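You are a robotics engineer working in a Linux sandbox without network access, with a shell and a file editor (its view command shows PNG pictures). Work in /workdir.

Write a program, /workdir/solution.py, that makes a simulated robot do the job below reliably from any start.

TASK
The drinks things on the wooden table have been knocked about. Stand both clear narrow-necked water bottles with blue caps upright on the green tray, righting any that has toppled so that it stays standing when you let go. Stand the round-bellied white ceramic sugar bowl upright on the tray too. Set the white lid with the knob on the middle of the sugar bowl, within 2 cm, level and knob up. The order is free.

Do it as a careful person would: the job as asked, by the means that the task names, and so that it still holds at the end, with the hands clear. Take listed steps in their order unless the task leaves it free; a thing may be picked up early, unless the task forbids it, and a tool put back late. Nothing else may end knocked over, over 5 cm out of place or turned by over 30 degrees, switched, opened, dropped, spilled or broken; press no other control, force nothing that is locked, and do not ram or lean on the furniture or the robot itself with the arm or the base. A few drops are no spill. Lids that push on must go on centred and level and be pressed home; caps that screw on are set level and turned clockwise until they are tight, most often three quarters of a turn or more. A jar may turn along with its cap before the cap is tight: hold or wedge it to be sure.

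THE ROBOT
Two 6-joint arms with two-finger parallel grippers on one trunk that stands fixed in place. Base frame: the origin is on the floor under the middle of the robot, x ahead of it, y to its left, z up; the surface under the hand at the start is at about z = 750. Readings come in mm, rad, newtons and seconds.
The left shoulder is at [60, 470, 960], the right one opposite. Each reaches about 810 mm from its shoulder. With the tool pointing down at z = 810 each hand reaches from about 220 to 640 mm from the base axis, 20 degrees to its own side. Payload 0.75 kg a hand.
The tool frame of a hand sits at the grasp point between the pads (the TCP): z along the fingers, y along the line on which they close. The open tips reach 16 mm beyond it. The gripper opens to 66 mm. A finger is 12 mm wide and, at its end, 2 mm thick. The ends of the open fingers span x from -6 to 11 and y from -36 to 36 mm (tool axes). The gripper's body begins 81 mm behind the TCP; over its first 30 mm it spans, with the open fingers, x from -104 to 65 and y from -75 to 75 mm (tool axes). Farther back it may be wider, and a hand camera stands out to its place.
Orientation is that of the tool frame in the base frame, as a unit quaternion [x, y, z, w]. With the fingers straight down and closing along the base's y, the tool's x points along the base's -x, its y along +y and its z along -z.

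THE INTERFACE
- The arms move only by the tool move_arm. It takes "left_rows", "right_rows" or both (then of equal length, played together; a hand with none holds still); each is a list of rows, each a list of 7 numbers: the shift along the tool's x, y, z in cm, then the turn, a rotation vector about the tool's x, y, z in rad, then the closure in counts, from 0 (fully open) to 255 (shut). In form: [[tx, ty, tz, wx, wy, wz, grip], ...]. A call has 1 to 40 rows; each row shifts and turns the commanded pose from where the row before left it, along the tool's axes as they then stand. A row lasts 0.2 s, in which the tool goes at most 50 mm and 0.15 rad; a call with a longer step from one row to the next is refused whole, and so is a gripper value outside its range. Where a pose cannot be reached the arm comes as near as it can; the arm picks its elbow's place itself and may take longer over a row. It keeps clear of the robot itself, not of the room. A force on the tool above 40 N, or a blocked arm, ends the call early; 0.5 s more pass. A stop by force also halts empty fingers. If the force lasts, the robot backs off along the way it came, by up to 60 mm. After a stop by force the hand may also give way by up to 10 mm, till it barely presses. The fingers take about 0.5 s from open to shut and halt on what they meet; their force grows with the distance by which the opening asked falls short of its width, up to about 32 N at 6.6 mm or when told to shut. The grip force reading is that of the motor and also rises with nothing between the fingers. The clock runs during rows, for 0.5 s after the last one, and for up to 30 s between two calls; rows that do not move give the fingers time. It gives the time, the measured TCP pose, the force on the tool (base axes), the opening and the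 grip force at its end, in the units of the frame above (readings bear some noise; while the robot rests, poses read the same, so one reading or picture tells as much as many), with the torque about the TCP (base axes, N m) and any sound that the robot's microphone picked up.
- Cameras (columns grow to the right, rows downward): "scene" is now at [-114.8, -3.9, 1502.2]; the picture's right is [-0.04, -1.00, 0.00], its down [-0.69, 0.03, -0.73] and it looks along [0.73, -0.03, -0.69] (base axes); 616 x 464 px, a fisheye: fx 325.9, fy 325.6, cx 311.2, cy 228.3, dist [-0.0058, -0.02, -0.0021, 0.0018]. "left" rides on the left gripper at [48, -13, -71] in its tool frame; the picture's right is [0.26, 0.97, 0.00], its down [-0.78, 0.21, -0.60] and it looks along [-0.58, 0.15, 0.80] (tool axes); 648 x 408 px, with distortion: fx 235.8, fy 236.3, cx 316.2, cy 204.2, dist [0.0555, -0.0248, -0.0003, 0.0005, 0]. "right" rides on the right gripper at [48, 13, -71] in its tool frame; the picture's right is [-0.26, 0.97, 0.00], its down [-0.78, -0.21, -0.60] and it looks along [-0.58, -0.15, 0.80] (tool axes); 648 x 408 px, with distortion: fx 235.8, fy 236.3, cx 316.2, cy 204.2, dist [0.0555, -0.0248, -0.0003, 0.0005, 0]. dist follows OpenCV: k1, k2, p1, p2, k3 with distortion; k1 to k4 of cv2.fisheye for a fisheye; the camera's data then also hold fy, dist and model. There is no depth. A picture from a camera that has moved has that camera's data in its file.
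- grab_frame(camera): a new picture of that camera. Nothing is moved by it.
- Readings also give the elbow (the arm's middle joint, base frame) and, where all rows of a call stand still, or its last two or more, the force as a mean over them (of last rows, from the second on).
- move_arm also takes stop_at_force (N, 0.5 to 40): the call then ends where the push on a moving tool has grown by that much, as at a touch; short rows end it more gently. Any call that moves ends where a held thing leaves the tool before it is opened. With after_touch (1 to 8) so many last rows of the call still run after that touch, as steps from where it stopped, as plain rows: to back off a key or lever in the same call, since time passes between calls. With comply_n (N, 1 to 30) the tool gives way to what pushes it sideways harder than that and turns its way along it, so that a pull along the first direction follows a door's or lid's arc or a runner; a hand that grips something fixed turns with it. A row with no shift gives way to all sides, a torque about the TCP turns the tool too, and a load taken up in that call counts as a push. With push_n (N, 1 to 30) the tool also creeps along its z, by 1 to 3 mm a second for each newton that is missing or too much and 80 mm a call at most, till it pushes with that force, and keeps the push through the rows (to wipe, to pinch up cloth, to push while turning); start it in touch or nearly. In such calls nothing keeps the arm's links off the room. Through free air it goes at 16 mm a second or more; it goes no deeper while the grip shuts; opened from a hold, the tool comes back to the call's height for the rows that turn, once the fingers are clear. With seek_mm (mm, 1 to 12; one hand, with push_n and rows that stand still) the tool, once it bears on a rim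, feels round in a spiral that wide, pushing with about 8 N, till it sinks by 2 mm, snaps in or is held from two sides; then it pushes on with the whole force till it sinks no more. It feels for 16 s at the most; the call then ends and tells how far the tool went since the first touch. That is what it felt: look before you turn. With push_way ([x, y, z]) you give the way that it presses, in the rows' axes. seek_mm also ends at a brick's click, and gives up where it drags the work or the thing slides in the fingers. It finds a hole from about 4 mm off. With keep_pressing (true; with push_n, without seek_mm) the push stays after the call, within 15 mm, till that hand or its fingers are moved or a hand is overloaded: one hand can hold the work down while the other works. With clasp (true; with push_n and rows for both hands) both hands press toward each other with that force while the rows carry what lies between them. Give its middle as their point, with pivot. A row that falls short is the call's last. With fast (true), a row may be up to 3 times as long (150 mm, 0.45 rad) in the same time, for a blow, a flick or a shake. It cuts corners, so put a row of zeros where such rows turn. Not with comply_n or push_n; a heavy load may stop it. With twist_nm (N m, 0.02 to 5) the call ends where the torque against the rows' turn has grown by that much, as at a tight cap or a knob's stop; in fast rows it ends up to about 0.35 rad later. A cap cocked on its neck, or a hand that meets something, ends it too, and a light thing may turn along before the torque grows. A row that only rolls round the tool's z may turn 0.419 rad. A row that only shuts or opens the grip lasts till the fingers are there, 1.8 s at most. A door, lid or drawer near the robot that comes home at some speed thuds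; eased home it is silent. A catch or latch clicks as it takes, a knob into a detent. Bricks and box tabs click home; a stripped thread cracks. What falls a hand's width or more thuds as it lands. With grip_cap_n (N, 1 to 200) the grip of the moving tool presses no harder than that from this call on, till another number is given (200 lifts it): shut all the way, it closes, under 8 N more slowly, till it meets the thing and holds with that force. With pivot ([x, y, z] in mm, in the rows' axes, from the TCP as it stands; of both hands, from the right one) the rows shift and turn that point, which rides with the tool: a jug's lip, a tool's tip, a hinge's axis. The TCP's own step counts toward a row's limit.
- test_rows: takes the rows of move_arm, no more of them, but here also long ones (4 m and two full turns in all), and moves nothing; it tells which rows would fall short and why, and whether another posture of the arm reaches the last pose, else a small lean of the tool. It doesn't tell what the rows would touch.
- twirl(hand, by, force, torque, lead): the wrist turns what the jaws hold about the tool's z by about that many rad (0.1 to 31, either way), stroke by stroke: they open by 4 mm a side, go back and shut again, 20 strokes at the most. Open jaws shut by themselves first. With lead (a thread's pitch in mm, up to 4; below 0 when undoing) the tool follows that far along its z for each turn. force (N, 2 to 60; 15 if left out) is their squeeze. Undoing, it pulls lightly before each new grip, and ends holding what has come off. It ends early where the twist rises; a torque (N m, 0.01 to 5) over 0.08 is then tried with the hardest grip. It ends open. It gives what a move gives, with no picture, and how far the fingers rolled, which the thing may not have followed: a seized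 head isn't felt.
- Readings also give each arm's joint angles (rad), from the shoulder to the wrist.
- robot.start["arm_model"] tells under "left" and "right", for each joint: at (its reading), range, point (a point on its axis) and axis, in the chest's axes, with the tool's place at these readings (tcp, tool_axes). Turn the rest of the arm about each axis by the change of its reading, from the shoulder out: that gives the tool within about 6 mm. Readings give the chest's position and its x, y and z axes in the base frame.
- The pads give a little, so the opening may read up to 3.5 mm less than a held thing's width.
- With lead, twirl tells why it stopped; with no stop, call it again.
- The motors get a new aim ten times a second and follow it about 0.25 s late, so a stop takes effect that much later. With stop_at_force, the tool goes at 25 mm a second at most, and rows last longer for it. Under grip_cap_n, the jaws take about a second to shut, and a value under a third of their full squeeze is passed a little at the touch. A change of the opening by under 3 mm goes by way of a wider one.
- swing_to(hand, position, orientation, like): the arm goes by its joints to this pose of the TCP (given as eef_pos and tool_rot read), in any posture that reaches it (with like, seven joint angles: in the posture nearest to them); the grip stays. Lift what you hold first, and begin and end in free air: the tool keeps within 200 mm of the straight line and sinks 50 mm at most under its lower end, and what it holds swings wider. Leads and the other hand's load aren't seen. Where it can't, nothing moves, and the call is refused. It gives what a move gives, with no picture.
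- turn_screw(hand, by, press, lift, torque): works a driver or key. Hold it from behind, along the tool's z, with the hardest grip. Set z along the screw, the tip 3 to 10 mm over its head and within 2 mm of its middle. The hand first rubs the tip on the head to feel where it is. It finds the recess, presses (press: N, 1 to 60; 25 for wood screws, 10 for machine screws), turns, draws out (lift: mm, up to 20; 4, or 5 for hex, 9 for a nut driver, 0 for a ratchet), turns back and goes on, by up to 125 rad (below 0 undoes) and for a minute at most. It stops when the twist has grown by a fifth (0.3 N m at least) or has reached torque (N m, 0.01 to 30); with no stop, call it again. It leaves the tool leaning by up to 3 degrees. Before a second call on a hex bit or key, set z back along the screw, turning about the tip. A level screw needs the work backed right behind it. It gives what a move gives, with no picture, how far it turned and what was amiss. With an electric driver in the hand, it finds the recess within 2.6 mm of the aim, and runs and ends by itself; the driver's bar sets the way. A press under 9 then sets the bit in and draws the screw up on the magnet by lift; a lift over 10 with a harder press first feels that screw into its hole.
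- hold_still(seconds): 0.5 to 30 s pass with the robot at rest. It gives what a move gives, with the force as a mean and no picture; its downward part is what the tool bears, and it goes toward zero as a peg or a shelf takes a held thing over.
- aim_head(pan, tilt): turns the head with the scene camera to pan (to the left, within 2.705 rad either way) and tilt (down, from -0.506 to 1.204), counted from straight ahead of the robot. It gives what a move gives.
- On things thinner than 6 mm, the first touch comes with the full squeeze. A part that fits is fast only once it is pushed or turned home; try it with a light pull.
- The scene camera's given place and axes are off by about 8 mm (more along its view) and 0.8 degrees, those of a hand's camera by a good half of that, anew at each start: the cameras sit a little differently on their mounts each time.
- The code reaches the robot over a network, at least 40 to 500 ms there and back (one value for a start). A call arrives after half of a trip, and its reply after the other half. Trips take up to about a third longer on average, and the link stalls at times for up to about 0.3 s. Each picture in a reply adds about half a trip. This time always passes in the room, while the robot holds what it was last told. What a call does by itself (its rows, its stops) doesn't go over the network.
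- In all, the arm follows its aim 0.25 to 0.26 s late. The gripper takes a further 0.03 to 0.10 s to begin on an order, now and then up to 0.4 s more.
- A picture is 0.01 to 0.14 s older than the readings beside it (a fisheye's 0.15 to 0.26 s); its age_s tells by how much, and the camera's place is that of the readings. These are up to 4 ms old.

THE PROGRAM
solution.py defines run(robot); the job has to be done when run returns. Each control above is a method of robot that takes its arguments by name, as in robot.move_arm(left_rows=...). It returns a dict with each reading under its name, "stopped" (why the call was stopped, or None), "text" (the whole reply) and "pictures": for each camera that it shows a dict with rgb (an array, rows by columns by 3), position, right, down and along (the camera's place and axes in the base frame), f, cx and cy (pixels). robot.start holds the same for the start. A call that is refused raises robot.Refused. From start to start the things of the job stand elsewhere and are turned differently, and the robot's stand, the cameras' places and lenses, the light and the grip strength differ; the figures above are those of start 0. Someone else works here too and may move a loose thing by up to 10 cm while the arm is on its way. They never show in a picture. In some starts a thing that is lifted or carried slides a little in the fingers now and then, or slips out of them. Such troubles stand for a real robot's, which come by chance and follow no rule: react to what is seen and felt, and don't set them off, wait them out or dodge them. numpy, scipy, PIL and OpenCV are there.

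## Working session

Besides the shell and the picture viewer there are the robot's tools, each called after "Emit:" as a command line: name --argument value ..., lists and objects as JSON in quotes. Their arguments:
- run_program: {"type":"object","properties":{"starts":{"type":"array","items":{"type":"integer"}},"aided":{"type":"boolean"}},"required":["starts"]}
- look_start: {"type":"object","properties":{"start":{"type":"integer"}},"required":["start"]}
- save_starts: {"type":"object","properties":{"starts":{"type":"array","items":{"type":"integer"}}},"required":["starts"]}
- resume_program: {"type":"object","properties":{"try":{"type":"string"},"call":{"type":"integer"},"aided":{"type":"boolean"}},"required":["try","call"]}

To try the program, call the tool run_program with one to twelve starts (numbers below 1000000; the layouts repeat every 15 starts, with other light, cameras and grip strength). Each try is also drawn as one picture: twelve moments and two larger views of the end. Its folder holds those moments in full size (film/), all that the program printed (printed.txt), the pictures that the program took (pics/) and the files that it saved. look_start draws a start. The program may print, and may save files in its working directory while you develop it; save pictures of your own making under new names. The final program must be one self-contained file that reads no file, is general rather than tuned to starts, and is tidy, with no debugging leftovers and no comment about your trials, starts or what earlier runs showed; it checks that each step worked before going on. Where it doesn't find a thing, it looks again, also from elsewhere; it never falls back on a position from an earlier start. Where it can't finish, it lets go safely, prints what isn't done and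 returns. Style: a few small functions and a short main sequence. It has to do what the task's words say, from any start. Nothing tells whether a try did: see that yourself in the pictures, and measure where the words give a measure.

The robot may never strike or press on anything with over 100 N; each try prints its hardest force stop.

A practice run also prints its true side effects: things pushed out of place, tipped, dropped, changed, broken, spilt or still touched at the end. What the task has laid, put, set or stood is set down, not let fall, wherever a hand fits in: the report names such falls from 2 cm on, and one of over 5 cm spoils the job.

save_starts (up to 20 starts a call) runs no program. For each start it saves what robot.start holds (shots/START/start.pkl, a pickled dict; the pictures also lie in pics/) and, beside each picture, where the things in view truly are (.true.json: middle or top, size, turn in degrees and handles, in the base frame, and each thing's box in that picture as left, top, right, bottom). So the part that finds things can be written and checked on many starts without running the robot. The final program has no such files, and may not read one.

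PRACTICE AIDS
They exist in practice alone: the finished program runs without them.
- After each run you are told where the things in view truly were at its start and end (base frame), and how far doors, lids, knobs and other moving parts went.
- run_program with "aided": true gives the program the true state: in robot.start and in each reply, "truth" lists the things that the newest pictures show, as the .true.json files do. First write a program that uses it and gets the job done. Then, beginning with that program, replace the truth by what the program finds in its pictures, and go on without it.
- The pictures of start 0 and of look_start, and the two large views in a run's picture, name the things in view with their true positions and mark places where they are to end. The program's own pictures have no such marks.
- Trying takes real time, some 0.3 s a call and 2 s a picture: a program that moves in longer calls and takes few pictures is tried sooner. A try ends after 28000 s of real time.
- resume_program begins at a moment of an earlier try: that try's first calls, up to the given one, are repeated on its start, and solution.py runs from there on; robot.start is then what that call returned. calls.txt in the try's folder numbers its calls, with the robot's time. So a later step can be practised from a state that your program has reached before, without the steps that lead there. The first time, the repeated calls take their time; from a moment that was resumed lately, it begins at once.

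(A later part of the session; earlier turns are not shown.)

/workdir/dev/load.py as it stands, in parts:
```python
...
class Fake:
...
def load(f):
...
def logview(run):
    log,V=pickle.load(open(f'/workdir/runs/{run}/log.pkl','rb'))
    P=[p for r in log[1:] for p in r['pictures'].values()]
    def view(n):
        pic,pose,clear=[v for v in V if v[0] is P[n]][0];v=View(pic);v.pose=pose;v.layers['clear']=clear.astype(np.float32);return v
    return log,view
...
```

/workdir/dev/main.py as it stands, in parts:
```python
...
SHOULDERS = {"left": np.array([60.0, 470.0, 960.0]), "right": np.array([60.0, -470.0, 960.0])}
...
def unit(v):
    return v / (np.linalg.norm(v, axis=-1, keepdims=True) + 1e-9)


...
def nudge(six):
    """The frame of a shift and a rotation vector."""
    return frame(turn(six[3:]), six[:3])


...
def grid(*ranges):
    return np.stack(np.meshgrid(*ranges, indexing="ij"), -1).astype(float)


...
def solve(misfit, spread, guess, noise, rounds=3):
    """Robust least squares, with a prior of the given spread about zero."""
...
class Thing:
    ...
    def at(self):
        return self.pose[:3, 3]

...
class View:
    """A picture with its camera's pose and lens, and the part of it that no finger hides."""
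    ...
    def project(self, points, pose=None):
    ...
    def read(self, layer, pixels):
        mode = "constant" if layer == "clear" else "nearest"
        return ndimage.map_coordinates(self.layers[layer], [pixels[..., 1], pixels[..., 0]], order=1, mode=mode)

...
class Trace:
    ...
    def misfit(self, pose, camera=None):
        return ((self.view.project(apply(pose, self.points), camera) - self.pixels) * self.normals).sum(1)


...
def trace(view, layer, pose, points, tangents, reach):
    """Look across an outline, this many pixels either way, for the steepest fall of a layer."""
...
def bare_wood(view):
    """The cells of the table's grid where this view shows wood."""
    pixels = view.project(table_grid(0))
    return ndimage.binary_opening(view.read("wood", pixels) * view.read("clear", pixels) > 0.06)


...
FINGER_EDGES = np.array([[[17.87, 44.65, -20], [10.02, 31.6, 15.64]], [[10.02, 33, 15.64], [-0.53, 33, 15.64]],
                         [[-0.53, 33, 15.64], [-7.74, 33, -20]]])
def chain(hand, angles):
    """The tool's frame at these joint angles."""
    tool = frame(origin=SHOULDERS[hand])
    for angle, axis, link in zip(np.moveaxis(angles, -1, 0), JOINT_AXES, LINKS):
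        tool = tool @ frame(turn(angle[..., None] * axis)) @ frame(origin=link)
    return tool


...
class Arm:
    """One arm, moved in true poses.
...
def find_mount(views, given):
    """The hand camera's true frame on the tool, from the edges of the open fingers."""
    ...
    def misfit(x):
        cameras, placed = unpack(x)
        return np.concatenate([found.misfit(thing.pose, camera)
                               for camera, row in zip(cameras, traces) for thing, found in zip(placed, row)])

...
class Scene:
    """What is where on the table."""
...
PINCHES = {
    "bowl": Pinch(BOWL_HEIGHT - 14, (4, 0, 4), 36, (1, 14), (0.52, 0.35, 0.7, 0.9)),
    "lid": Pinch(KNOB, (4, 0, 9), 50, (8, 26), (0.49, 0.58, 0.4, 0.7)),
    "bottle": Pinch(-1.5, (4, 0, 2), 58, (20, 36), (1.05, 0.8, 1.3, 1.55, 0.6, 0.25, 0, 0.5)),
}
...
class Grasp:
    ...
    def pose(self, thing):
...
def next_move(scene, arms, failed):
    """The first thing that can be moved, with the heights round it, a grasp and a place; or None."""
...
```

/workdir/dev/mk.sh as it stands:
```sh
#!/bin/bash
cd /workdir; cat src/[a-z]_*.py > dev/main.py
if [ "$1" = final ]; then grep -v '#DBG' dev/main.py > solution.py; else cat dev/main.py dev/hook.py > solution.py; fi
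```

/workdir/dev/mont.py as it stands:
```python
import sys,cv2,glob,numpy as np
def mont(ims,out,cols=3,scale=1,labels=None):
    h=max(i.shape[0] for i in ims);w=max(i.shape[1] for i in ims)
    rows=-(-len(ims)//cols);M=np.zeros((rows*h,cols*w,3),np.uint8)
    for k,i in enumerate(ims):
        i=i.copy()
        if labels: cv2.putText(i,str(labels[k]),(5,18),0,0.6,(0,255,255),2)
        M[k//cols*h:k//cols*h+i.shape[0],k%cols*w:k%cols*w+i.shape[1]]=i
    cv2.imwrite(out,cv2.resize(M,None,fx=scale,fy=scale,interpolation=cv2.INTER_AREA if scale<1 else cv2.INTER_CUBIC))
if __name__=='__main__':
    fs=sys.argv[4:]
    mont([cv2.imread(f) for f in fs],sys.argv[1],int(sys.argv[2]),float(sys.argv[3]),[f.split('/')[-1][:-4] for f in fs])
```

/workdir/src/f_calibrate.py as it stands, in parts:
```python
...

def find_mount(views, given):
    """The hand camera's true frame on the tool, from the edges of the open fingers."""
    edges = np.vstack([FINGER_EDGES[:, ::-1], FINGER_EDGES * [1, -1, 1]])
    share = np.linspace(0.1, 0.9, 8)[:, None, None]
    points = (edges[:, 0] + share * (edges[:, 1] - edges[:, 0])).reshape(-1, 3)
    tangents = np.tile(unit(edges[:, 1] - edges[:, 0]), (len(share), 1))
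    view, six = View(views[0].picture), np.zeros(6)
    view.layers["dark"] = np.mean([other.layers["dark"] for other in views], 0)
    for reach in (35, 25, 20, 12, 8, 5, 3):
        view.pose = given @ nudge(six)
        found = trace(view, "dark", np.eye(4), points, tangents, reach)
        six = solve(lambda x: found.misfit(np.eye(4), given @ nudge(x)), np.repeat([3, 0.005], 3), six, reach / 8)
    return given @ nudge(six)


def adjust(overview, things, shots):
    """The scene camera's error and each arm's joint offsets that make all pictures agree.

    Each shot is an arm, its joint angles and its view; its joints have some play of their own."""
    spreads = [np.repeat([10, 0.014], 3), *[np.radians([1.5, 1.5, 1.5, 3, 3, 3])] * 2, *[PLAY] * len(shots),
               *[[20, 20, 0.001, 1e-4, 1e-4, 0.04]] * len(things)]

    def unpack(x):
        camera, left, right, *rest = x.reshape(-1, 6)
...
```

View /workdir/v/a.png

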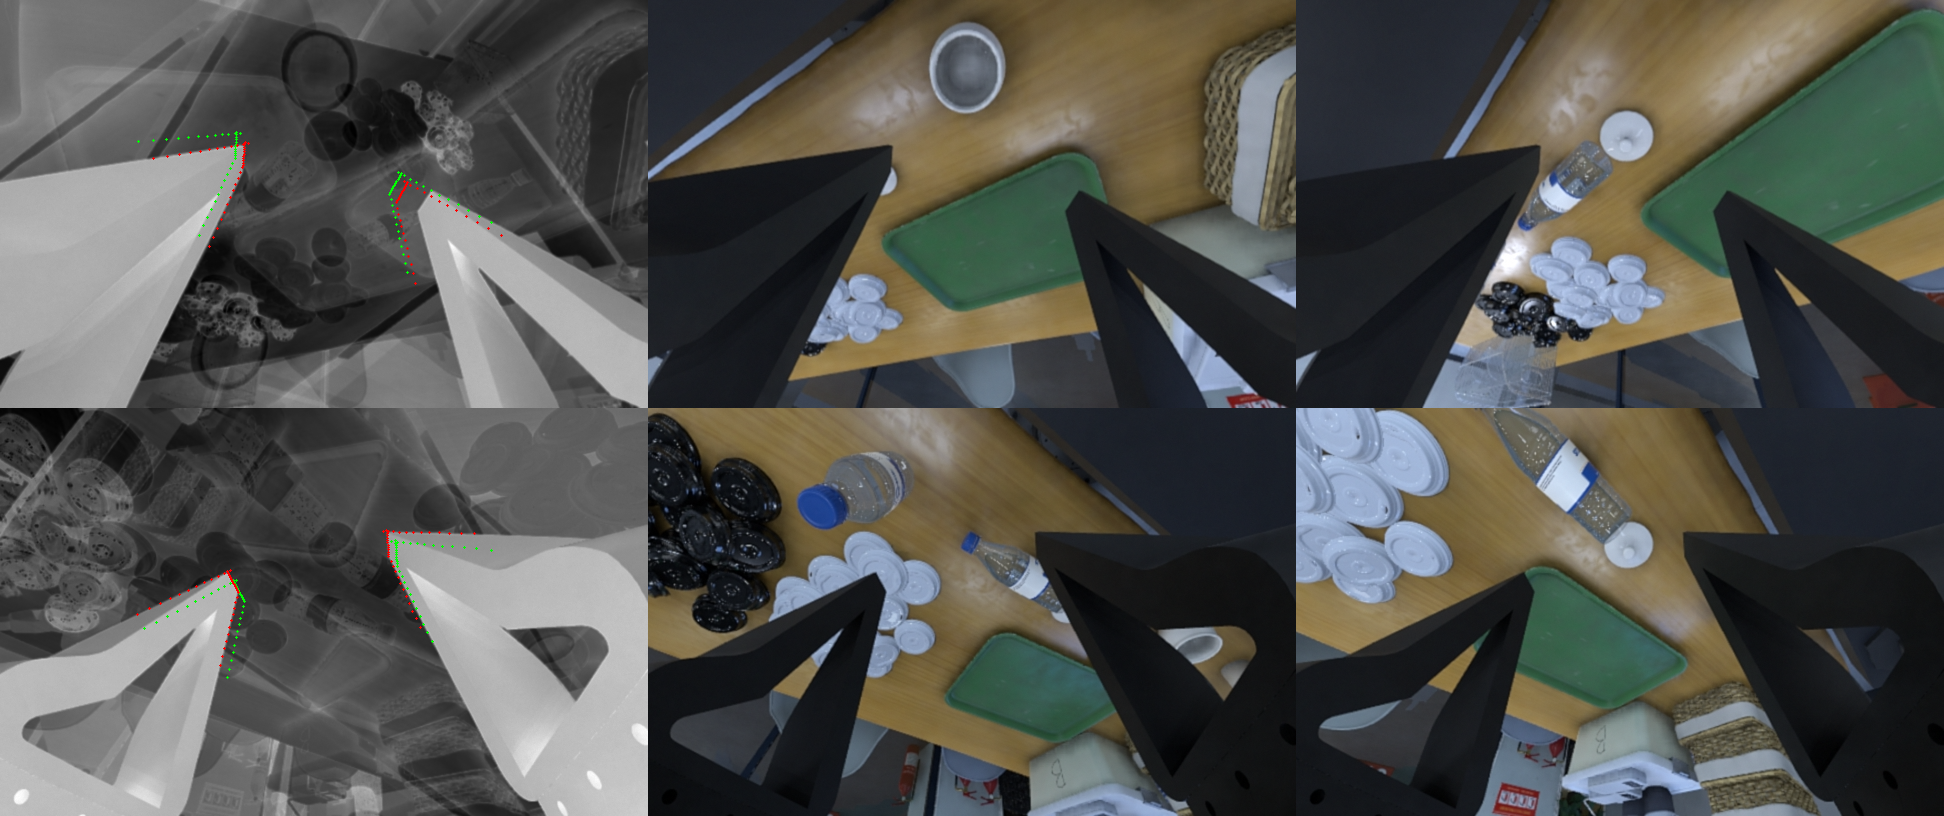

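```bash
cd /workdir; ls runs | wc -l; for d in runs/*; do n=$(ls $d/pics 2>/dev/null | wc -l); l=$(ls $d/log.pkl 2>/dev/null); [ "$n" -gt 0 -o -n "$l" ] && echo -n "$d:$n:${l:+L} "; done; echo; ls shots | tr '\n' ' '; cat runs/023_start305/pics/014_left.json; df -h /workdir | tail -1; nproc
```

```text
77
runs/002_start0:0:L runs/003_start0:0:L runs/004_start0:0:L runs/004_start15:0:L runs/004_start30:0:L runs/005_start1:0:L runs/005_start10:0:L runs/005_start11:0:L runs/005_start12:0:L runs/005_start3:0:L runs/005_start4:0:L runs/005_start6:0:L runs/005_start9:0:L runs/014_start14:0:L runs/016_start10:0:L runs/016_start2:0:L runs/016_start4:0:L runs/018_start0:144:L runs/018_start1:138:L runs/018_start2:122:L runs/018_start3:126:L runs/018_start4:70:L runs/018_start5:148:L runs/019_start5:74:L runs/020_start203:108: runs/020_start204:96: runs/020_start205:140: runs/020_start206:128: runs/020_start207:144: runs/020_start208:104: runs/020_start209:108: runs/020_start216:102: runs/021_start206:116:L runs/022_start300:102: runs/022_start301:102: runs/022_start302:106: runs/022_start303:106: runs/022_start304:104: runs/022_start305:278: runs/022_start307:112: runs/022_start326:116: runs/023_start304:106:L runs/023_start305:252:L 
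0 1 10 11 12 13 14 15 16 17 18 19 2 3 4 5 6 7 8 9 {"position": [245.7, 300.7, 1120.1], "right": [0.4189, 0.9081, 0.0002], "down": [0.7303, -0.337, 0.5941], "along": [0.5396, -0.2488, -0.8044], "f": 235.8, "cx": 316.2, "cy": 204.2, "fy": 236.3, "dist": [0.0555, -0.0248, -0.0003, 0.0005, 0], "model": "radial", "age_s": 0.028}/dev/vda        252G  3.2G   78G   4% /
2
```

```bash
cd /workdir; cat > dev/t_mount.py <<'E'
from load import *
import json,os
from PIL import Image
# given mount per start
G={}
for f in sorted(glob.glob('/workdir/shots/*/start.pkl'))[:6]:
    s=pickle.load(open(f,'rb')); rb=Fake(); rb.start=s
    for h in SHOULDERS:
        a=Arm(rb,h); v=View(s['pictures'][h]); g=np.linalg.inv(chain(h,a.angles))@v.pose
        print(f[-14:],h,g[:3,3],np.degrees(Rotation.from_matrix(g[:3,:3]).as_rotvec()),v.picture['f'],v.picture['cx'],v.picture['cy'],v.picture['dist'],a.opening)
        G[h]=g
sets={}
for d in sorted(glob.glob('/workdir/runs/0[12][0-9]_start*')):
    for h in SHOULDERS:
        fs=sorted([f for f in glob.glob(f'{d}/pics/*_{h}.png')],key=lambda f:int(os.path.basename(f).split('_')[0]))[1:4]
        if len(fs)==3:
            pics=[]
            for f in fs:
                p=json.load(open(f[:-3]+'json')); p['rgb']=np.array(Image.open(f).convert('RGB')); pics.append(p)
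            sets[(d.split('start')[1],h)]=(pics,G[h])
for f in sorted(glob.glob('/workdir/runs/00[45]*/log.pkl')+glob.glob('/workdir/runs/01[46]*/log.pkl')):
    try:
        log=pickle.load(open(f,'rb'))
        if isinstance(log,tuple): log=log[0]
        for h in SHOULDERS:
            pics=[r['pictures'][h] for r in log[1:] if h in r.get('pictures',{})][:3]
            if len(pics)==3: sets.setdefault((f.split('start')[1].split('/')[0],h),(pics,G[h]))
    except Exception as e: print(f,e)
print(len(sets),sorted({k[0] for k in sets}))
pickle.dump(sets,open('/workdir/dev/mounts.pkl','wb'))
E
cd dev; python t_mount.py
```

```text
ts/0/start.pkl left [ 47.2 -12.  -70.4] [-31.3 -23.9  72.4] 235.8 316.2 204.2 [ 0.1 -0.  -0.   0.   0. ] 66.2
ts/0/start.pkl right [ 48.5  13.  -72. ] [-25.7 -33.3 100.9] 235.8 316.2 204.2 [ 0.1 -0.  -0.   0.   0. ] 66.3
ts/1/start.pkl left [ 48.2 -13.7 -70.9] [-31.1 -24.1  72.3] 235.8 316.2 204.2 [ 0.1 -0.  -0.   0.   0. ] 66.1
ts/1/start.pkl right [ 48.1  12.7 -71.5] [-25.6 -33.4 100.7] 235.8 316.2 204.2 [ 0.1 -0.  -0.   0.   0. ] 66.0
s/10/start.pkl left [ 48.9 -13.2 -70.9] [-31.2 -24.   72.4] 235.8 316.2 204.2 [ 0.1 -0.  -0.   0.   0. ] 66.1
s/10/start.pkl right [ 48.   12.2 -71.8] [-25.7 -33.4 100.9] 235.8 316.2 204.2 [ 0.1 -0.  -0.   0.   0. ] 66.1
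s/11/start.pkl left [ 48.  -12.  -70.8] [-31.2 -24.   72.4] 235.8 316.2 204.2 [ 0.1 -0.  -0.   0.   0. ] 65.9
s/11/start.pkl right [ 48.   12.7 -71.5] [-25.6 -33.5 100.9] 235.8 316.2 204.2 [ 0.1 -0.  -0.   0.   0. ] 66.0
s/12/start.pkl left [ 47.6 -11.7 -70.7] [-31.2 -24.   72.4] 235.8 316.2 204.2 [ 0.1 -0.  -0.   0.   0. ] 65.9
s/12/start.pkl right [ 48.2  12.7 -72.3] [-25.7 -33.4 100.9] 235.8 316.2 204.2 [ 0.1 -0.  -0.   0.   0. ] 65.8
s/13/start.pkl left [ 49.4 -12.1 -70.7] [-31.1 -24.   72.4] 235.8 316.2 204.2 [ 0.1 -0.  -0.   0.   0. ] 65.9
s/13/start.pkl right [ 48.3  12.4 -71.1] [-25.6 -33.5 100.9] 235.8 316.2 204.2 [ 0.1 -0.  -0.   0.   0. ] 66.2
60 ['0', '1', '10', '11', '12', '14', '15', '2', '203', '204', '205', '206', '207', '208', '209', '216', '3', '30', '300', '301', '302', '303', '304', '305', '307', '326', '4', '5', '6', '9']
```

```bash
cd /workdir; cat > dev/t_mount2.py <<'E'
from load import *
sets=pickle.load(open('/workdir/dev/mounts.pkl','rb'))
edges = np.vstack([FINGER_EDGES[:, ::-1], FINGER_EDGES * [1, -1, 1]])
share = np.linspace(0.1, 0.9, 8)[:, None, None]
points = (edges[:, 0] + share * (edges[:, 1] - edges[:, 0])).reshape(-1, 3)
tangents = np.tile(unit(edges[:, 1] - edges[:, 0]), (len(share), 1))
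def new_mount(views,given):
    view = View(views[0].picture)
    view.layers["dark"] = np.min([other.layers["dark"] for other in views], 0)
    view.pose = given
    steps = np.arange(-15, 16, 1.5)
    shifts = grid(steps, steps, steps).reshape(-1, 3)
    seen = points - (shifts @ given[:3, :3].T)[:, None]
    pixels = view.project(seen)
    across = 4 * unit(view.project(seen + tangents) - pixels)[..., ::-1] * [1, -1]
    contrast = np.tanh((view.read("dark", pixels - across) - view.read("dark", pixels + across)) / 15).mean(1)
    six = np.r_[shifts[contrast.argmax()], 0, 0, 0]
    s0=six.copy()
    for reach in (8, 5, 3, 3):
        view.pose = given @ nudge(six)
        found = trace(view, "dark", np.eye(4), points, tangents, reach)
        six = solve(lambda x: found.misfit(np.eye(4), given @ nudge(x)), np.repeat([5, 0.008], 3), six, reach / 8)
    return given @ nudge(six),s0[:3],contrast.max()
def q(views,m):
    view = View(views[0].picture); view.layers["dark"] = np.min([o.layers["dark"] for o in views], 0); view.pose=m
    f=trace(view,'dark',np.eye(4),points,tangents,5); e=f.misfit(np.eye(4))
    return f"n{len(e)} rms{np.sqrt((e**2).mean()):.2f}"
def six(g,m):
    d=np.linalg.inv(g)@m; return np.r_[d[:3,3],np.degrees(Rotation.from_matrix(d[:3,:3]).as_rotvec())]
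if __name__=='__main__':
  R=[]
  for k,(pics,g) in sets.items():
    views=[View(p) for p in pics]
    t=time.time(); o=find_mount(views,g); n,s0,c=new_mount(views,g)
    tcp=np.array([4,0,9,1.]); d=(o@np.linalg.inv(n)@tcp-tcp)[:3]
    print(k,six(g,o)[:3],q(views,o),'|',s0,f'{c:.2f}',six(g,n),q(views,n),'dTCP',d)
    R.append(six(g,n))
  print(np.std(R,0),np.mean(R,0))
E
cd dev; python t_mount2.py
```

```text
('0', 'left') [ 1.6 -0.8  5. ] n48 rms0.69 | [ 1.5 -1.5  6. ] 0.99 [ 1.8 -0.8  5.2 -0.1 -0.3  0.1] n48 rms0.54 dTCP [ 0.1 -0.1 -0.1]
('0', 'right') [ 6.2 -1.1  0.2] n48 rms0.96 | [ 6.  -1.5  0. ] 1.00 [ 6.1 -1.   0.3  0.   0.3  0.4] n48 rms0.96 dTCP [ 0.1 -0.  -0. ]
('1', 'left') [-0.3  4.4  7.3] n48 rms0.68 | [0.  4.5 7.5] 0.99 [-0.   4.5  7.4  0.  -0.3  0.2] n48 rms0.54 dTCP [ 0.1 -0.1 -0.1]
('1', 'right') [ 2.  -4.7  3.7] n48 rms0.95 | [ 1.5 -4.5  3. ] 0.99 [ 1.8 -4.5  3.8  0.4  0.3  0.6] n48 rms0.94 dTCP [ 0.   0.  -0.1]
('2', 'left') [-2.3 -1.4  0.6] n48 rms0.74 | [-1.5 -1.5  0. ] 0.99 [-2.1 -1.1  0.6  0.2 -0.2  0.1] n48 rms0.67 dTCP [ 0. -0. -0.]
('2', 'right') [ 0.3 -1.7 -3.6] n48 rms0.77 | [ 0.  -3.  -1.5] 0.99 [ 0.1 -1.4 -3.6  0.4  0.2  0.6] n48 rms0.76 dTCP [-0. -0.  0.]
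('3', 'left') [ 2.9 -0.7 -3.4] n48 rms0.67 | [ 3.  -1.5 -3. ] 1.00 [ 2.9 -0.5 -3.4  0.3  0.1 -0.2] n48 rms0.58 dTCP [ 0. -0. -0.]
('3', 'right') [ 3.9  0.3 10.7] n48 rms0.98 | [ 3.   0.  10.5] 0.99 [ 3.7  0.4 10.7 -0.1  0.4  0.3] n48 rms0.98 dTCP [0. 0. 0.]
('4', 'left') [ 1.1 -1.   1.2] n48 rms0.79 | [ 1.5 -1.5  1.5] 0.99 [ 1.1 -0.7  1.3  0.4 -0.1 -0.2] n48 rms0.56 dTCP [ 0.1 -0.  -0. ]
('4', 'right') [ 0.8  0.9 -5.1] n48 rms1.22 | [ 0.   0.  -4.5] 0.99 [ 0.7  0.9 -5.   0.1  0.1  0.5] n48 rms1.26 dTCP [ 0.1  0.  -0.1]
('5', 'left') [0.4 1.6 6.3] n47 rms0.94 | [0.  1.5 7.5] 0.93 [ 0.7  1.8  6.3  0.1 -0.3 -0.3] n47 rms0.79 dTCP [ 0.1 -0.   0.1]
('5', 'right') [ 3.2  0.8 -6.3] n46 rms2.08 | [ 3.  0. -6.] 0.93 [ 3.2  0.1 -7.2  0.   0.2 -0.2] n47 rms1.95 dTCP [-1.1 -0.2  0.4]
('203', 'left') [ 2.  -0.   6.9] n48 rms0.76 | [3. 0. 6.] 0.99 [ 2.  -0.   7.1  0.2 -0.   0. ] n48 rms0.64 dTCP [ 0.1 -0.  -0.1]
('203', 'right') [-1.2 -0.1 -0. ] n48 rms1.07 | [-1.5  0.  -1.5] 1.00 [-1.4 -0.   0.1  0.1  0.2  0.2] n48 rms1.02 dTCP [ 0.   0.  -0.1]
('204', 'left') [ 2.8 -3.  -1.8] n48 rms0.66 | [ 3. -3. -3.] 0.99 [ 2.9 -2.9 -1.7  0.2 -0.  -0.3] n48 rms0.63 dTCP [ 0. -0. -0.]
('204', 'right') [ 2.  -2.2 -1.7] n48 rms0.82 | [ 1.5 -3.  -1.5] 0.99 [ 1.8 -2.  -1.6  0.3  0.3  0.4] n48 rms0.81 dTCP [ 0.   0.  -0.1]
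('205', 'left') [-3.   0.9  7.7] n48 rms0.92 | [-3.  0.  9.] 0.99 [-2.7  1.   7.8  0.1 -0.3 -0.3] n48 rms0.79 dTCP [ 0.1 -0.1 -0.1]
('205', 'right') [-1.6  6.7  3.8] n31 rms1.20 | [ 3.  3. 15.] 0.97 [ 2.1  2.  15.8 -0.1  0.4  0.2] n47 rms1.17 dTCP [  4.4  -3.2 -12.5]
('206', 'left') [ 0.5  4.3 -1.6] n48 rms0.65 | [ 1.5  4.5 -1.5] 1.00 [ 0.7  4.2 -1.6 -0.2 -0.2  0.2] n48 rms0.60 dTCP [ 0. -0. -0.]
('206', 'right') [ 1.1 -0.9  6. ] n48 rms0.82 | [ 1.5 -1.5  7.5] 1.00 [ 0.9 -0.9  6.1  0.   0.2  0.2] n48 rms0.80 dTCP [ 0. -0. -0.]
('207', 'left') [-3.3  5.9  2.6] n48 rms0.85 | [-3.   6.   1.5] 1.00 [-3.1  5.8  2.6 -0.2 -0.2 -0.2] n48 rms0.76 dTCP [ 0.1 -0.  -0. ]
('207', 'right') [-3.4  1.7  1.9] n48 rms0.72 | [-4.5  1.5  1.5] 1.00 [-3.5  1.6  2.   0.   0.   0.5] n48 rms0.66 dTCP [ 0.  -0.  -0.1]
('208', 'left') [-3.5  0.4  0.2] n48 rms0.87 | [-3.  0.  0.] 0.99 [-3.3  0.6  0.2  0.2 -0.3 -0.1] n48 rms0.74 dTCP [-0.  -0.1 -0. ]
('208', 'right') [-1.2 -1.4  1.4] n48 rms0.78 | [-1.5 -1.5  0. ] 0.99 [-1.3 -1.1  1.5  0.4  0.1  0.4] n48 rms0.75 dTCP [ 0.   0.  -0.1]
('209', 'left') [-0.   0.7 -0.6] n48 rms0.76 | [0. 0. 0.] 0.99 [ 0.2  0.9 -0.4  0.2 -0.1 -0.1] n48 rms0.58 dTCP [ 0.1 -0.1 -0.1]
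('209', 'right') [ 6.5 -4.6 -0.6] n48 rms0.92 | [ 6.  -4.5 -1.5] 0.98 [ 6.6 -4.1 -1.1  0.4  0.3  0.7] n48 rms1.01 dTCP [-0.1 -0.3  0.5]
('216', 'left') [-1.9  2.3 -0.6] n48 rms0.79 | [-1.5  1.5  0. ] 0.99 [-1.6  2.4 -0.6  0.1 -0.2 -0.6] n48 rms0.69 dTCP [ 0.1 -0.  -0. ]
('216', 'right') [ 1.9  4.  -7.7] n48 rms0.88 | [ 1.5  3.  -6. ] 1.00 [ 1.6  3.7 -7.7 -0.3  0.3  0.4] n48 rms0.87 dTCP [ 0.  -0.   0.1]
('300', 'left') [-0.1  4.4 -3.3] n48 rms0.96 | [ 0.   4.5 -3. ] 0.99 [-0.1  4.4 -3.2 -0.1 -0.   0.1] n48 rms0.91 dTCP [ 0.1  0.  -0.1]
('300', 'right') [ 2.2  5.5 -1.3] n48 rms1.14 | [ 1.5  6.  -3. ] 1.00 [ 1.9  5.4 -1.3 -0.2  0.3 -0.1] n48 rms1.12 dTCP [ 0.  0. -0.]
('301', 'left') [-3.2  1.3  3.7] n48 rms0.82 | [-3.   1.5  3. ] 0.99 [-2.8  1.5  3.7  0.1 -0.3 -0.7] n48 rms0.67 dTCP [ 0.  -0.1  0. ]
('301', 'right') [ 1.1  0.5 -5.6] n48 rms1.10 | [ 1.5  0.  -4.5] 0.99 [ 0.9  0.5 -5.5  0.   0.2  0.1] n48 rms1.08 dTCP [ 0.1 -0.  -0.1]
('302', 'left') [-2.5  3.6 -2.6] n48 rms0.84 | [-1.5  3.  -3. ] 0.99 [-2.2  3.6 -2.5 -0.  -0.3 -0.7] n48 rms0.75 dTCP [ 0.1 -0.   0. ]
('302', 'right') [1.2 0.4 6.3] n48 rms1.24 | [1.5 0.  7.5] 0.99 [ 0.9  0.5  6.4 -0.1  0.3  0.1] n48 rms1.07 dTCP [ 0.1  0.  -0.1]
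('303', 'left') [-1.8  3.4  4.3] n48 rms0.79 | [-1.5  3.   4.5] 1.00 [-1.5  3.5  4.4 -0.  -0.3 -0. ] n48 rms0.65 dTCP [ 0.  -0.  -0.1]
('303', 'right') [ 3.3  1.6 -6.2] n48 rms0.93 | [ 3.   1.5 -7.5] 1.00 [ 3.5  1.7 -7.  -0.   0.2  0.6] n48 rms0.92 dTCP [-0.2 -0.4  0.8]
('304', 'left') [ 0.2  6.4 -0.4] n48 rms0.85 | [0. 6. 0.] 1.00 [ 0.3  6.4 -0.5 -0.1 -0.1  0. ] n48 rms0.83 dTCP [ 0. -0.  0.]
('304', 'right') [ 2.7 -3.4  3.4] n48 rms1.20 | [ 3.  -4.5  6. ] 0.97 [ 2.3 -3.2  3.5  0.3  0.3  0.1] n48 rms0.78 dTCP [ 0.   0.1 -0.1]
('305', 'left') [-3.6 -2.3  0.9] n37 rms1.61 | [-7.5 -6.  13.5] 0.99 [-7.  -5.5 13.9  0.3 -0.3 -0.4] n48 rms1.09 dTCP [  5.7   2.4 -12.5]
('305', 'right') [ 3.4  4.1 -0.9] n48 rms1.19 | [ 3.   4.5 -1.5] 1.00 [ 3.2  4.3 -0.8 -0.1  0.3 -0.1] n48 rms1.18 dTCP [ 0.1  0.  -0. ]
('307', 'left') [-1.6 -2.2  2.9] n48 rms0.65 | [-1.5 -3.   3. ] 0.99 [-1.4 -2.   2.9  0.3 -0.2 -0.2] n48 rms0.64 dTCP [-0. -0.  0.]
('307', 'right') [-4.1 -0.9  4.8] n48 rms0.60 | [-4.5 -1.5  6. ] 0.99 [-4.3 -0.7  4.9  0.3  0.   0.4] n48 rms0.53 dTCP [ 0.   0.  -0.1]
('326', 'left') [ 2.5  4.5 -3.4] n48 rms0.64 | [ 3.   4.5 -4.5] 1.00 [ 2.4  4.4 -3.3  0.   0.1 -0. ] n48 rms0.60 dTCP [ 0.   0.  -0.1]
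('326', 'right') [3.1 4.4 1.7] n48 rms1.32 | [3.  4.5 1.5] 1.00 [ 2.9  4.3  1.8 -0.3  0.3 -0. ] n48 rms1.36 dTCP [ 0.1 -0.  -0. ]
('15', 'left') [-1.7 -1.6  2.7] n48 rms0.70 | [-1.5 -3.   4.5] 0.99 [-1.2 -1.5  2.7  0.3 -0.3 -0.4] n48 rms0.62 dTCP [-0.  -0.1  0. ]
('15', 'right') [ 1.1 -0.3 -6.2] n48 rms0.81 | [ 1.5 -1.5 -3. ] 1.00 [ 0.9 -0.3 -6.2  0.1  0.2  0.5] n48 rms0.77 dTCP [ 0.  0. -0.]
('30', 'left') [2.9 0.6 2.6] n48 rms0.44 | [3. 0. 3.] 1.00 [ 2.9  0.6  2.6  0.1  0.  -0. ] n48 rms0.40 dTCP [-0.  -0.  -0.1]
('30', 'right') [-1.4 -0.9  3.2] n48 rms0.65 | [-1.5 -1.5  4.5] 1.00 [-1.5 -0.9  3.3  0.1  0.1  0.3] n48 rms0.62 dTCP [ 0.   0.  -0.1]
('10', 'left') [3.5 0.3 0.9] n48 rms0.53 | [4.5 0.  0. ] 1.00 [ 3.6  0.5  1.   0.3  0.  -0.3] n48 rms0.44 dTCP [ 0.  -0.  -0.1]
('10', 'right') [ 0.9 -0.2 -4.1] n48 rms0.83 | [ 1.5 -1.5 -1.5] 1.00 [ 0.7 -0.4 -4.  -0.1  0.2  0.4] n48 rms0.83 dTCP [ 0.   0.  -0.1]
('11', 'left') [-3.2  3.8  5.9] n48 rms0.84 | [-3.   4.5  4.5] 0.99 [-2.9  3.8  5.9 -0.1 -0.2 -0.4] n48 rms0.72 dTCP [ 0.1 -0.   0. ]
('11', 'right') [-0.1  0.   8.8] n48 rms0.94 | [0. 0. 9.] 1.00 [-0.2 -0.   8.9 -0.1  0.2  0.2] n48 rms0.87 dTCP [ 0.   0.  -0.1]
('12', 'left') [-6.4  0.8 -7.1] n48 rms0.86 | [-6.   0.  -7.5] 0.99 [-6.3  1.1 -7.5  0.2 -0.3 -0.4] n48 rms0.82 dTCP [0.1 0.2 0.4]
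('12', 'right') [-4.1  2.4 -5.5] n48 rms0.77 | [-4.5  1.5 -4.5] 1.00 [-4.   2.4 -5.4  0.  -0.2  0.2] n48 rms0.77 dTCP [ 0.   0.  -0.1]
('6', 'left') [1.  6.  2.2] n48 rms0.71 | [1.5 6.  1.5] 1.00 [ 1.2  6.1  2.2 -0.1 -0.1 -0.3] n48 rms0.60 dTCP [ 0.1 -0.   0. ]
('6', 'right') [ 1.7  0.7 -7.7] n48 rms0.91 | [ 1.5  0.  -7.5] 1.00 [ 1.4  0.6 -7.6 -0.   0.2  0.2] n48 rms0.88 dTCP [ 0.1  0.  -0.1]
('9', 'left') [ 0.8  2.6 -3.8] n48 rms0.79 | [ 1.5  3.  -6. ] 0.99 [ 0.9  2.8 -3.8  0.  -0.1 -0. ] n48 rms0.72 dTCP [ 0.1 -0.   0.1]
('9', 'right') [ 0.6  1.  -4. ] n48 rms0.88 | [ 0.   1.5 -6. ] 1.00 [ 0.5  0.9 -3.9 -0.1  0.1  0.3] n48 rms0.92 dTCP [ 0.1 -0.  -0.1]
('14', 'left') [ 0.7 -1.7 -6.9] n48 rms0.70 | [ 1.5 -3.  -6. ] 0.99 [ 0.7 -1.5 -6.9  0.3 -0.  -0.4] n48 rms0.74 dTCP [0.  0.  0.1]
('14', 'right') [-2.1 -1.3  0.5] n48 rms0.90 | [-3.  -1.5  0. ] 1.00 [-2.4 -1.1  0.5  0.3  0.2 -0. ] n48 rms0.90 dTCP [-0.  0. -0.]
[2.7 2.6 5.2 0.2 0.2 0.3] [0.3 0.9 0.7 0.1 0.  0. ]
```

```bash
cd /workdir; python - <<'E'
import sys; sys.path.insert(0,'dev'); from sub import *
cut('f_calibrate.py','    view, six = View(views[0].picture), np.zeros(6)','def adjust(','''    view = View(views[0].picture)
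    view.pose, view.layers["dark"] = given, np.min([other.layers["dark"] for other in views], 0)
    six = np.r_[likely_shift(view, points, tangents), 0, 0, 0]
    for reach in (8, 5, 3, 3):
        view.pose = given @ nudge(six)
        found = trace(view, "dark", np.eye(4), points, tangents, reach)
        six = solve(lambda x: found.misfit(np.eye(4), given @ nudge(x)), np.repeat([5, 0.008], 3), six, reach / 8)
    return given @ nudge(six)


''')
sub('f_calibrate.py','def find_mount(','''def likely_shift(view, points, tangents):
    """The camera's shift, along its own axes, at which a dark outline stands out most."""
    shifts = grid(np.arange(-15, 16, 1.5), np.arange(-15, 16, 1.5), np.arange(-26, 27, 2)).reshape(-1, 3)
    seen = points - (shifts @ view.pose[:3, :3].T)[:, None]
    pixels = view.project(seen)
    outward = 4 * unit(view.project(seen + tangents) - pixels)[..., ::-1] * [1, -1]
    contrast = view.read("dark", pixels - outward) - view.read("dark", pixels + outward)
    return shifts[np.tanh(contrast / 15).mean(1).argmax()]


def find_mount(''')
E
sed -n 1,45p src/f_calibrate.py; dev/mk.sh; cd dev; python t_mount2.py | awk -F'dTCP' '{print $2}' | sort | uniq -c | sort -rn | head -20; cat ../runs/022_start305/printed.txt | head -30
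```

```text
# ---------------------------------------------------------------- calibration

VIEWPOINTS = {
    "left": [(-0.69, 298, 1050, 0, 0), (-1.0, 405, 1040, 0.1, 0), (-0.66, 342, 1090, 1.15, 2.9)],
    "right": [(0.85, 305, 1090, 0, 0), (1.09, 474, 1050, 0.1, 0), (0.76, 304, 1090, 1.15, -2.9)],
}


def likely_shift(view, points, tangents):
    """The camera's shift, along its own axes, at which a dark outline stands out most."""
    shifts = grid(np.arange(-15, 16, 1.5), np.arange(-15, 16, 1.5), np.arange(-26, 27, 2)).reshape(-1, 3)
    seen = points - (shifts @ view.pose[:3, :3].T)[:, None]
    pixels = view.project(seen)
    outward = 4 * unit(view.project(seen + tangents) - pixels)[..., ::-1] * [1, -1]
    contrast = view.read("dark", pixels - outward) - view.read("dark", pixels + outward)
    return shifts[np.tanh(contrast / 15).mean(1).argmax()]


def find_mount(views, given):
    """The hand camera's true frame on the tool, from the edges of the open fingers."""
    edges = np.vstack([FINGER_EDGES[:, ::-1], FINGER_EDGES * [1, -1, 1]])
    share = np.linspace(0.1, 0.9, 8)[:, None, None]
    points = (edges[:, 0] + share * (edges[:, 1] - edges[:, 0])).reshape(-1, 3)
    tangents = np.tile(unit(edges[:, 1] - edges[:, 0]), (len(share), 1))
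    view = View(views[0].picture)
    view.pose, view.layers["dark"] = given, np.min([other.layers["dark"] for other in views], 0)
    six = np.r_[likely_shift(view, points, tangents), 0, 0, 0]
    for reach in (8, 5, 3, 3):
        view.pose = given @ nudge(six)
        found = trace(view, "dark", np.eye(4), points, tangents, reach)
        six = solve(lambda x: found.misfit(np.eye(4), given @ nudge(x)), np.repeat([5, 0.008], 3), six, reach / 8)
    return given @ nudge(six)


def adjust(overview, things, shots):
    """The scene camera's error and each arm's joint offsets that make all pictures agree.

    Each shot is an arm, its joint angles and its view; its joints have some play of their own."""
    spreads = [np.repeat([10, 0.014], 3), *[np.radians([1.5, 1.5, 1.5, 3, 3, 3])] * 2, *[PLAY] * len(shots),
               *[[20, 20, 0.001, 1e-4, 1e-4, 0.04]] * len(things)]

    def unpack(x):
        camera, left, right, *rest = x.reshape(-1, 6)
        offsets = {"left": left, "right": right}
        cameras = [chain(arm.hand, angles + offsets[arm.hand] + play) @ arm.mount
     10  [ 0.  0. -0.]
      9  [-0. -0. -0.]
      9  [-0.  0.  0.]
      8  [-0. -0.  0.]
      8  [ 0. -0. -0.]
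      6  [0. 0. 0.]
      6  [ 0. -0.  0.]
      2  [-0.  0. -0.]
      2  [-0.  -0.   0.1]
      1 
Trying again: the bowl is not where it was
Trying again: the lid is not in the left hand
Trying again: the lid is not in the left hand
Trying again: the lid is not in the left hand
Trying again: the lid is not in the left hand
Trying again: the lid is not in the left hand
Trying again: the lid is not in the left hand
Trying again: the right arm stopped short: stopped in row 4 (right hand): the force on the tool passed its limit at 40 N (the readings are from after the stop); the commanded pose is now the measured one
Not done: the lid at [369. 116. 750.] is not in its place
Not done: the bottle at [312. 217. 959.] is not in its place
```

```bash
cd /workdir; cat dev/t_plan2.py; cat dev/t_mc.py; ls runs/022_start305/pics | grep scene.png | sort -n | tr '\n' ' '; cat runs/022_start304/printed.txt; cat runs/020_start206/printed.txt
```

```text
from load import *
run=sys.argv[1]
log,view=logview(run);rb=Fake();rb.start=log[0];A=[Arm(rb,h) for h in SHOULDERS]
P=[h for r in log[1:] for h in r['pictures']]
n=[i for i,h in enumerate(P) if h=='scene'][int(sys.argv[2])]
sc=Scene(view(n),np.any([bare_wood(view(k)) for k in range(1,7)],0));print([(t.kind,t.at.round(),round(t.score,2)) for t in [sc.tray]+sc.things])
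for k in range(8):
    t0=time.time();m=next_move(sc,A,{k:[] for k in PINCHES})
    if not m: break
    print('plan',round(time.time()-t0,1),m[0].kind,m[2].arm.hand,m[2].pitch,m[2].side,m[3])
    m[0].pose=frame(origin=m[3]+UP*CAP_HEIGHT*(m[0].kind=='bottle'))
from load import *
import copy
RUNS='007_start0 008_start1 010_start2 008_start3 010_start4 010_start5 011_start6 011_start7 012_start8 008_start9 012_start10 009_start11 013_start102 013_start103 013_start104'.split()
rng=np.random.default_rng(int(sys.argv[1]))
for run in RUNS[int(sys.argv[1])%2::2]:
    try: log,view=logview(run)
    except Exception as e: print(run,e);continue
    rb=Fake();rb.start=log[0];A=[Arm(rb,h) for h in SHOULDERS]
    P=[h for r in log[1:] for h in r['pictures']]
    n=[i for i,h in enumerate(P) if h=='scene'][1]
    sc0=Scene(view(n),np.any([bare_wood(view(k)) for k in range(1,7)],0))
    v=view(n)
    for t in sc0.things: v.hide(t.body.reshape(-1,3))
    sc0.wood=sc0.wood|ndimage.binary_dilation(v.read('clear',v.project(table_grid(0)))<.99,iterations=2)
    if sc0.lid is None: sc0.add(view(1)); sc0.add(view(2))
    if sc0.lid is None: print(run,'no lid');continue
    print(run,[(t.kind,t.at.round().tolist()) for t in [sc0.tray]+sc0.things],flush=True)
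    for trial in range(int(sys.argv[2])):
        sc=copy.copy(sc0);sc.bowl,sc.lid=replace(sc0.bowl),replace(sc0.lid);sc.bottles=[replace(b) for b in sc0.bottles]
        t=sc.things[trial%len(sc.things)];H=sc.heights(t,55)
        for _ in range(50):
            a=rng.uniform(0,6.3);d=rng.uniform(50,100)*np.array([np.cos(a),np.sin(a),0])
            if H[cells(t.body.reshape(-1,3)+d)].max()==0: break
        else: continue
        t.pose=frame(t.pose[:3,:3],t.at+d);where=t.at.round();seq=[]
        for k in range(12):
            F={k:[] for k in PINCHES};m=next_move(sc,A,F)
            if not m: break
            seq.append(m[0].kind[:3]+m[2].arm.hand[0]+('' if sc.inset(m[3])>0 else '~' if m[0].upright else '^'))
            m[0].pose=frame(origin=m[3]+UP*CAP_HEIGHT*(m[0].kind=='bottle'))
        U=undone(sc,F);srv=min(SHOULDERS,key=lambda h:distances(sc.tray.at,SHOULDERS[h]))[0]
        if U or any(s.endswith(srv+'~') for s in seq): print('   ',t.kind,t.upright,where,seq,'UNDONE' if U else '',[u.kind for u in U],flush=True)
000_scene.png 010_scene.png 056_scene.png 072_scene.png 151_scene.png 177_scene.png 222_scene.png 254_scene.png 288_scene.png 326_scene.png 356_scene.png 391_scene.png 431_scene.png 450_scene.png 487_scene.png 506_scene.png 540_scene.png 542_scene.png 573_scene.png 604_scene.png 628_scene.png 660_scene.png 679_scene.png 713_scene.png 735_scene.png 764_scene.png 786_scene.png 816_scene.png 840_scene.png 874_scene.png 894_scene.png 919_scene.png 938_scene.png 971_scene.png 995_scene.png 1023_scene.png 1044_scene.png 1076_scene.png 1100_scene.png 1128_scene.png 1157_scene.png 1195_scene.png 1218_scene.png 1245_scene.png 1265_scene.png Trying again: the right arm stopped short: stopped in row 2 (right hand): the force on the tool passed its limit at 40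 N (the readings are from after the stop); the commanded pose is now the measured one
Trying again: the lid does not go into the bowl
```

```bash
cd /workdir; cat > dev/t_305c.py <<'E'
from load import *
import json,os
from PIL import Image
log,view=logview('023_start305');rb=Fake();rb.start=log[0];A=[Arm(rb,h) for h in SHOULDERS]
v0=view(7); err=np.linalg.inv(View(v0.picture).pose)@v0.pose
wood=np.any([bare_wood(view(k)) for k in range(1,7)],0)
fs=sorted(glob.glob('/workdir/runs/022_start305/pics/*_scene.png'),key=lambda f:int(os.path.basename(f).split('_')[0]))[2:]
for f in fs[::2][4:]:
    p=json.load(open(f[:-3]+'json')); p['rgb']=np.array(Image.open(f).convert('RGB')); v=View(p); v.pose=v.pose@err
    sc=Scene(v,wood)
    print(os.path.basename(f),[(t.kind,t.at.round().tolist()) for t in sc.things],end=' ')
    m=next_move(sc,A,{k:[] for k in PINCHES})
    print(m and (m[0].kind,m[2].arm.hand,m[2].pitch,m[2].side,m[3]))
E
cd dev; python t_305c.py
```

```text
356_scene.png [('bowl', [532.0, 298.0, 750.0]), ('lid', [366.0, 44.0, 750.0]), ('bottle', [325.0, -344.0, 959.0]), ('bottle', [337.0, -201.0, 782.0])] ('lid', 'left', 0.49, 0, array([532. , 297.7, 808. ]))
431_scene.png [('bowl', [532.0, 298.0, 750.0]), ('lid', [369.0, 45.0, 750.0]), ('bottle', [337.0, -201.0, 782.0])] ('lid', 'left', 0.49, 0, array([532. , 297.8, 808. ]))
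487_scene.png [('bowl', [532.0, 298.0, 750.0]), ('lid', [369.0, 45.0, 750.0]), ('bottle', [337.0, -201.0, 782.0])] ('lid', 'left', 0.49, 0, array([531.9, 297.6, 808. ]))
540_scene.png [('bowl', [532.0, 298.0, 750.0]), ('bottle', [672.0, 313.0, 959.0])] None
573_scene.png [('bowl', [532.0, 298.0, 750.0]), ('lid', [405.0, 101.0, 750.0]), ('bottle', [312.0, 216.0, 959.0]), ('bottle', [672.0, 313.0, 959.0])] ('lid', 'right', 0.58, 0, array([360., 100., 750.]))
628_scene.png [('bowl', [532.0, 298.0, 750.0]), ('lid', [368.0, 114.0, 750.0]), ('bottle', [312.0, 217.0, 959.0]), ('bottle', [672.0, 313.0, 959.0])] ('lid', 'right', 0.7, 0, array([360., 100., 750.]))
679_scene.png [('bowl', [532.0, 298.0, 750.0]), ('lid', [368.0, 116.0, 750.0]), ('bottle', [312.0, 217.0, 959.0]), ('bottle', [672.0, 313.0, 959.0])] ('lid', 'right', 0.7, 0, array([350., 100., 750.]))
735_scene.png [('bowl', [532.0, 298.0, 750.0]), ('lid', [368.0, 114.0, 750.0]), ('bottle', [312.0, 216.0, 959.0]), ('bottle', [672.0, 313.0, 959.0])] ('lid', 'right', 0.7, 0, array([360., 100., 750.]))
786_scene.png [('bowl', [532.0, 298.0, 750.0]), ('lid', [367.0, 115.0, 750.0]), ('bottle', [312.0, 217.0, 959.0]), ('bottle', [672.0, 313.0, 959.0])] ('lid', 'right', 0.7, 0, array([350., 100., 750.]))
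840_scene.png [('bowl', [532.0, 298.0, 750.0]), ('lid', [365.0, 111.0, 750.0]), ('bottle', [312.0, 217.0, 959.0]), ('bottle', [672.0, 313.0, 959.0])] ('lid', 'right', 0.7, 0, array([360., 100., 750.]))
894_scene.png [('bowl', [532.0, 298.0, 750.0]), ('lid', [367.0, 114.0, 750.0]), ('bottle', [312.0, 217.0, 959.0]), ('bottle', [672.0, 313.0, 959.0])] ('lid', 'right', 0.7, 0, array([360., 100., 750.]))
938_scene.png [('bowl', [532.0, 298.0, 750.0]), ('lid', [367.0, 114.0, 750.0]), ('bottle', [312.0, 216.0, 959.0]), ('bottle', [672.0, 313.0, 959.0])] ('lid', 'right', 0.7, 0, array([360., 100., 750.]))
995_scene.png [('bowl', [532.0, 298.0, 750.0]), ('lid', [370.0, 117.0, 750.0]), ('bottle', [312.0, 217.0, 959.0]), ('bottle', [672.0, 313.0, 959.0])] ('lid', 'right', 0.7, 0, array([360., 100., 750.]))
1044_scene.png [('bowl', [532.0, 298.0, 750.0]), ('lid', [368.0, 115.0, 750.0]), ('bottle', [312.0, 217.0, 959.0]), ('bottle', [672.0, 313.0, 959.0])] ('lid', 'right', 0.7, 0, array([360., 100., 750.]))
1100_scene.png [('bowl', [532.0, 298.0, 750.0]), ('lid', [366.0, 114.0, 750.0]), ('bottle', [312.0, 216.0, 959.0]), ('bottle', [672.0, 313.0, 959.0])] ('lid', 'right', 0.7, 0, array([360., 100., 750.]))
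1157_scene.png [('bowl', [532.0, 298.0, 750.0]), ('lid', [369.0, 117.0, 750.0]), ('bottle', [312.0, 217.0, 959.0]), ('bottle', [672.0, 313.0, 959.0])] ('lid', 'right', 0.7, 0, array([360., 100., 750.]))
1218_scene.png [('bowl', [532.0, 298.0, 750.0]), ('lid', [364.0, 112.0, 750.0]), ('bottle', [312.0, 217.0, 959.0]), ('bottle', [672.0, 313.0, 959.0])] ('lid', 'right', 0.7, 0, array([350., 100., 750.]))
1265_scene.png [('bowl', [532.0, 298.0, 750.0]), ('lid', [369.0, 116.0, 750.0]), ('bottle', [312.0, 217.0, 959.0]), ('bottle', [672.0, 313.0, 959.0])] ('lid', 'right', 0.7, 0, array([360., 100., 750.]))
```

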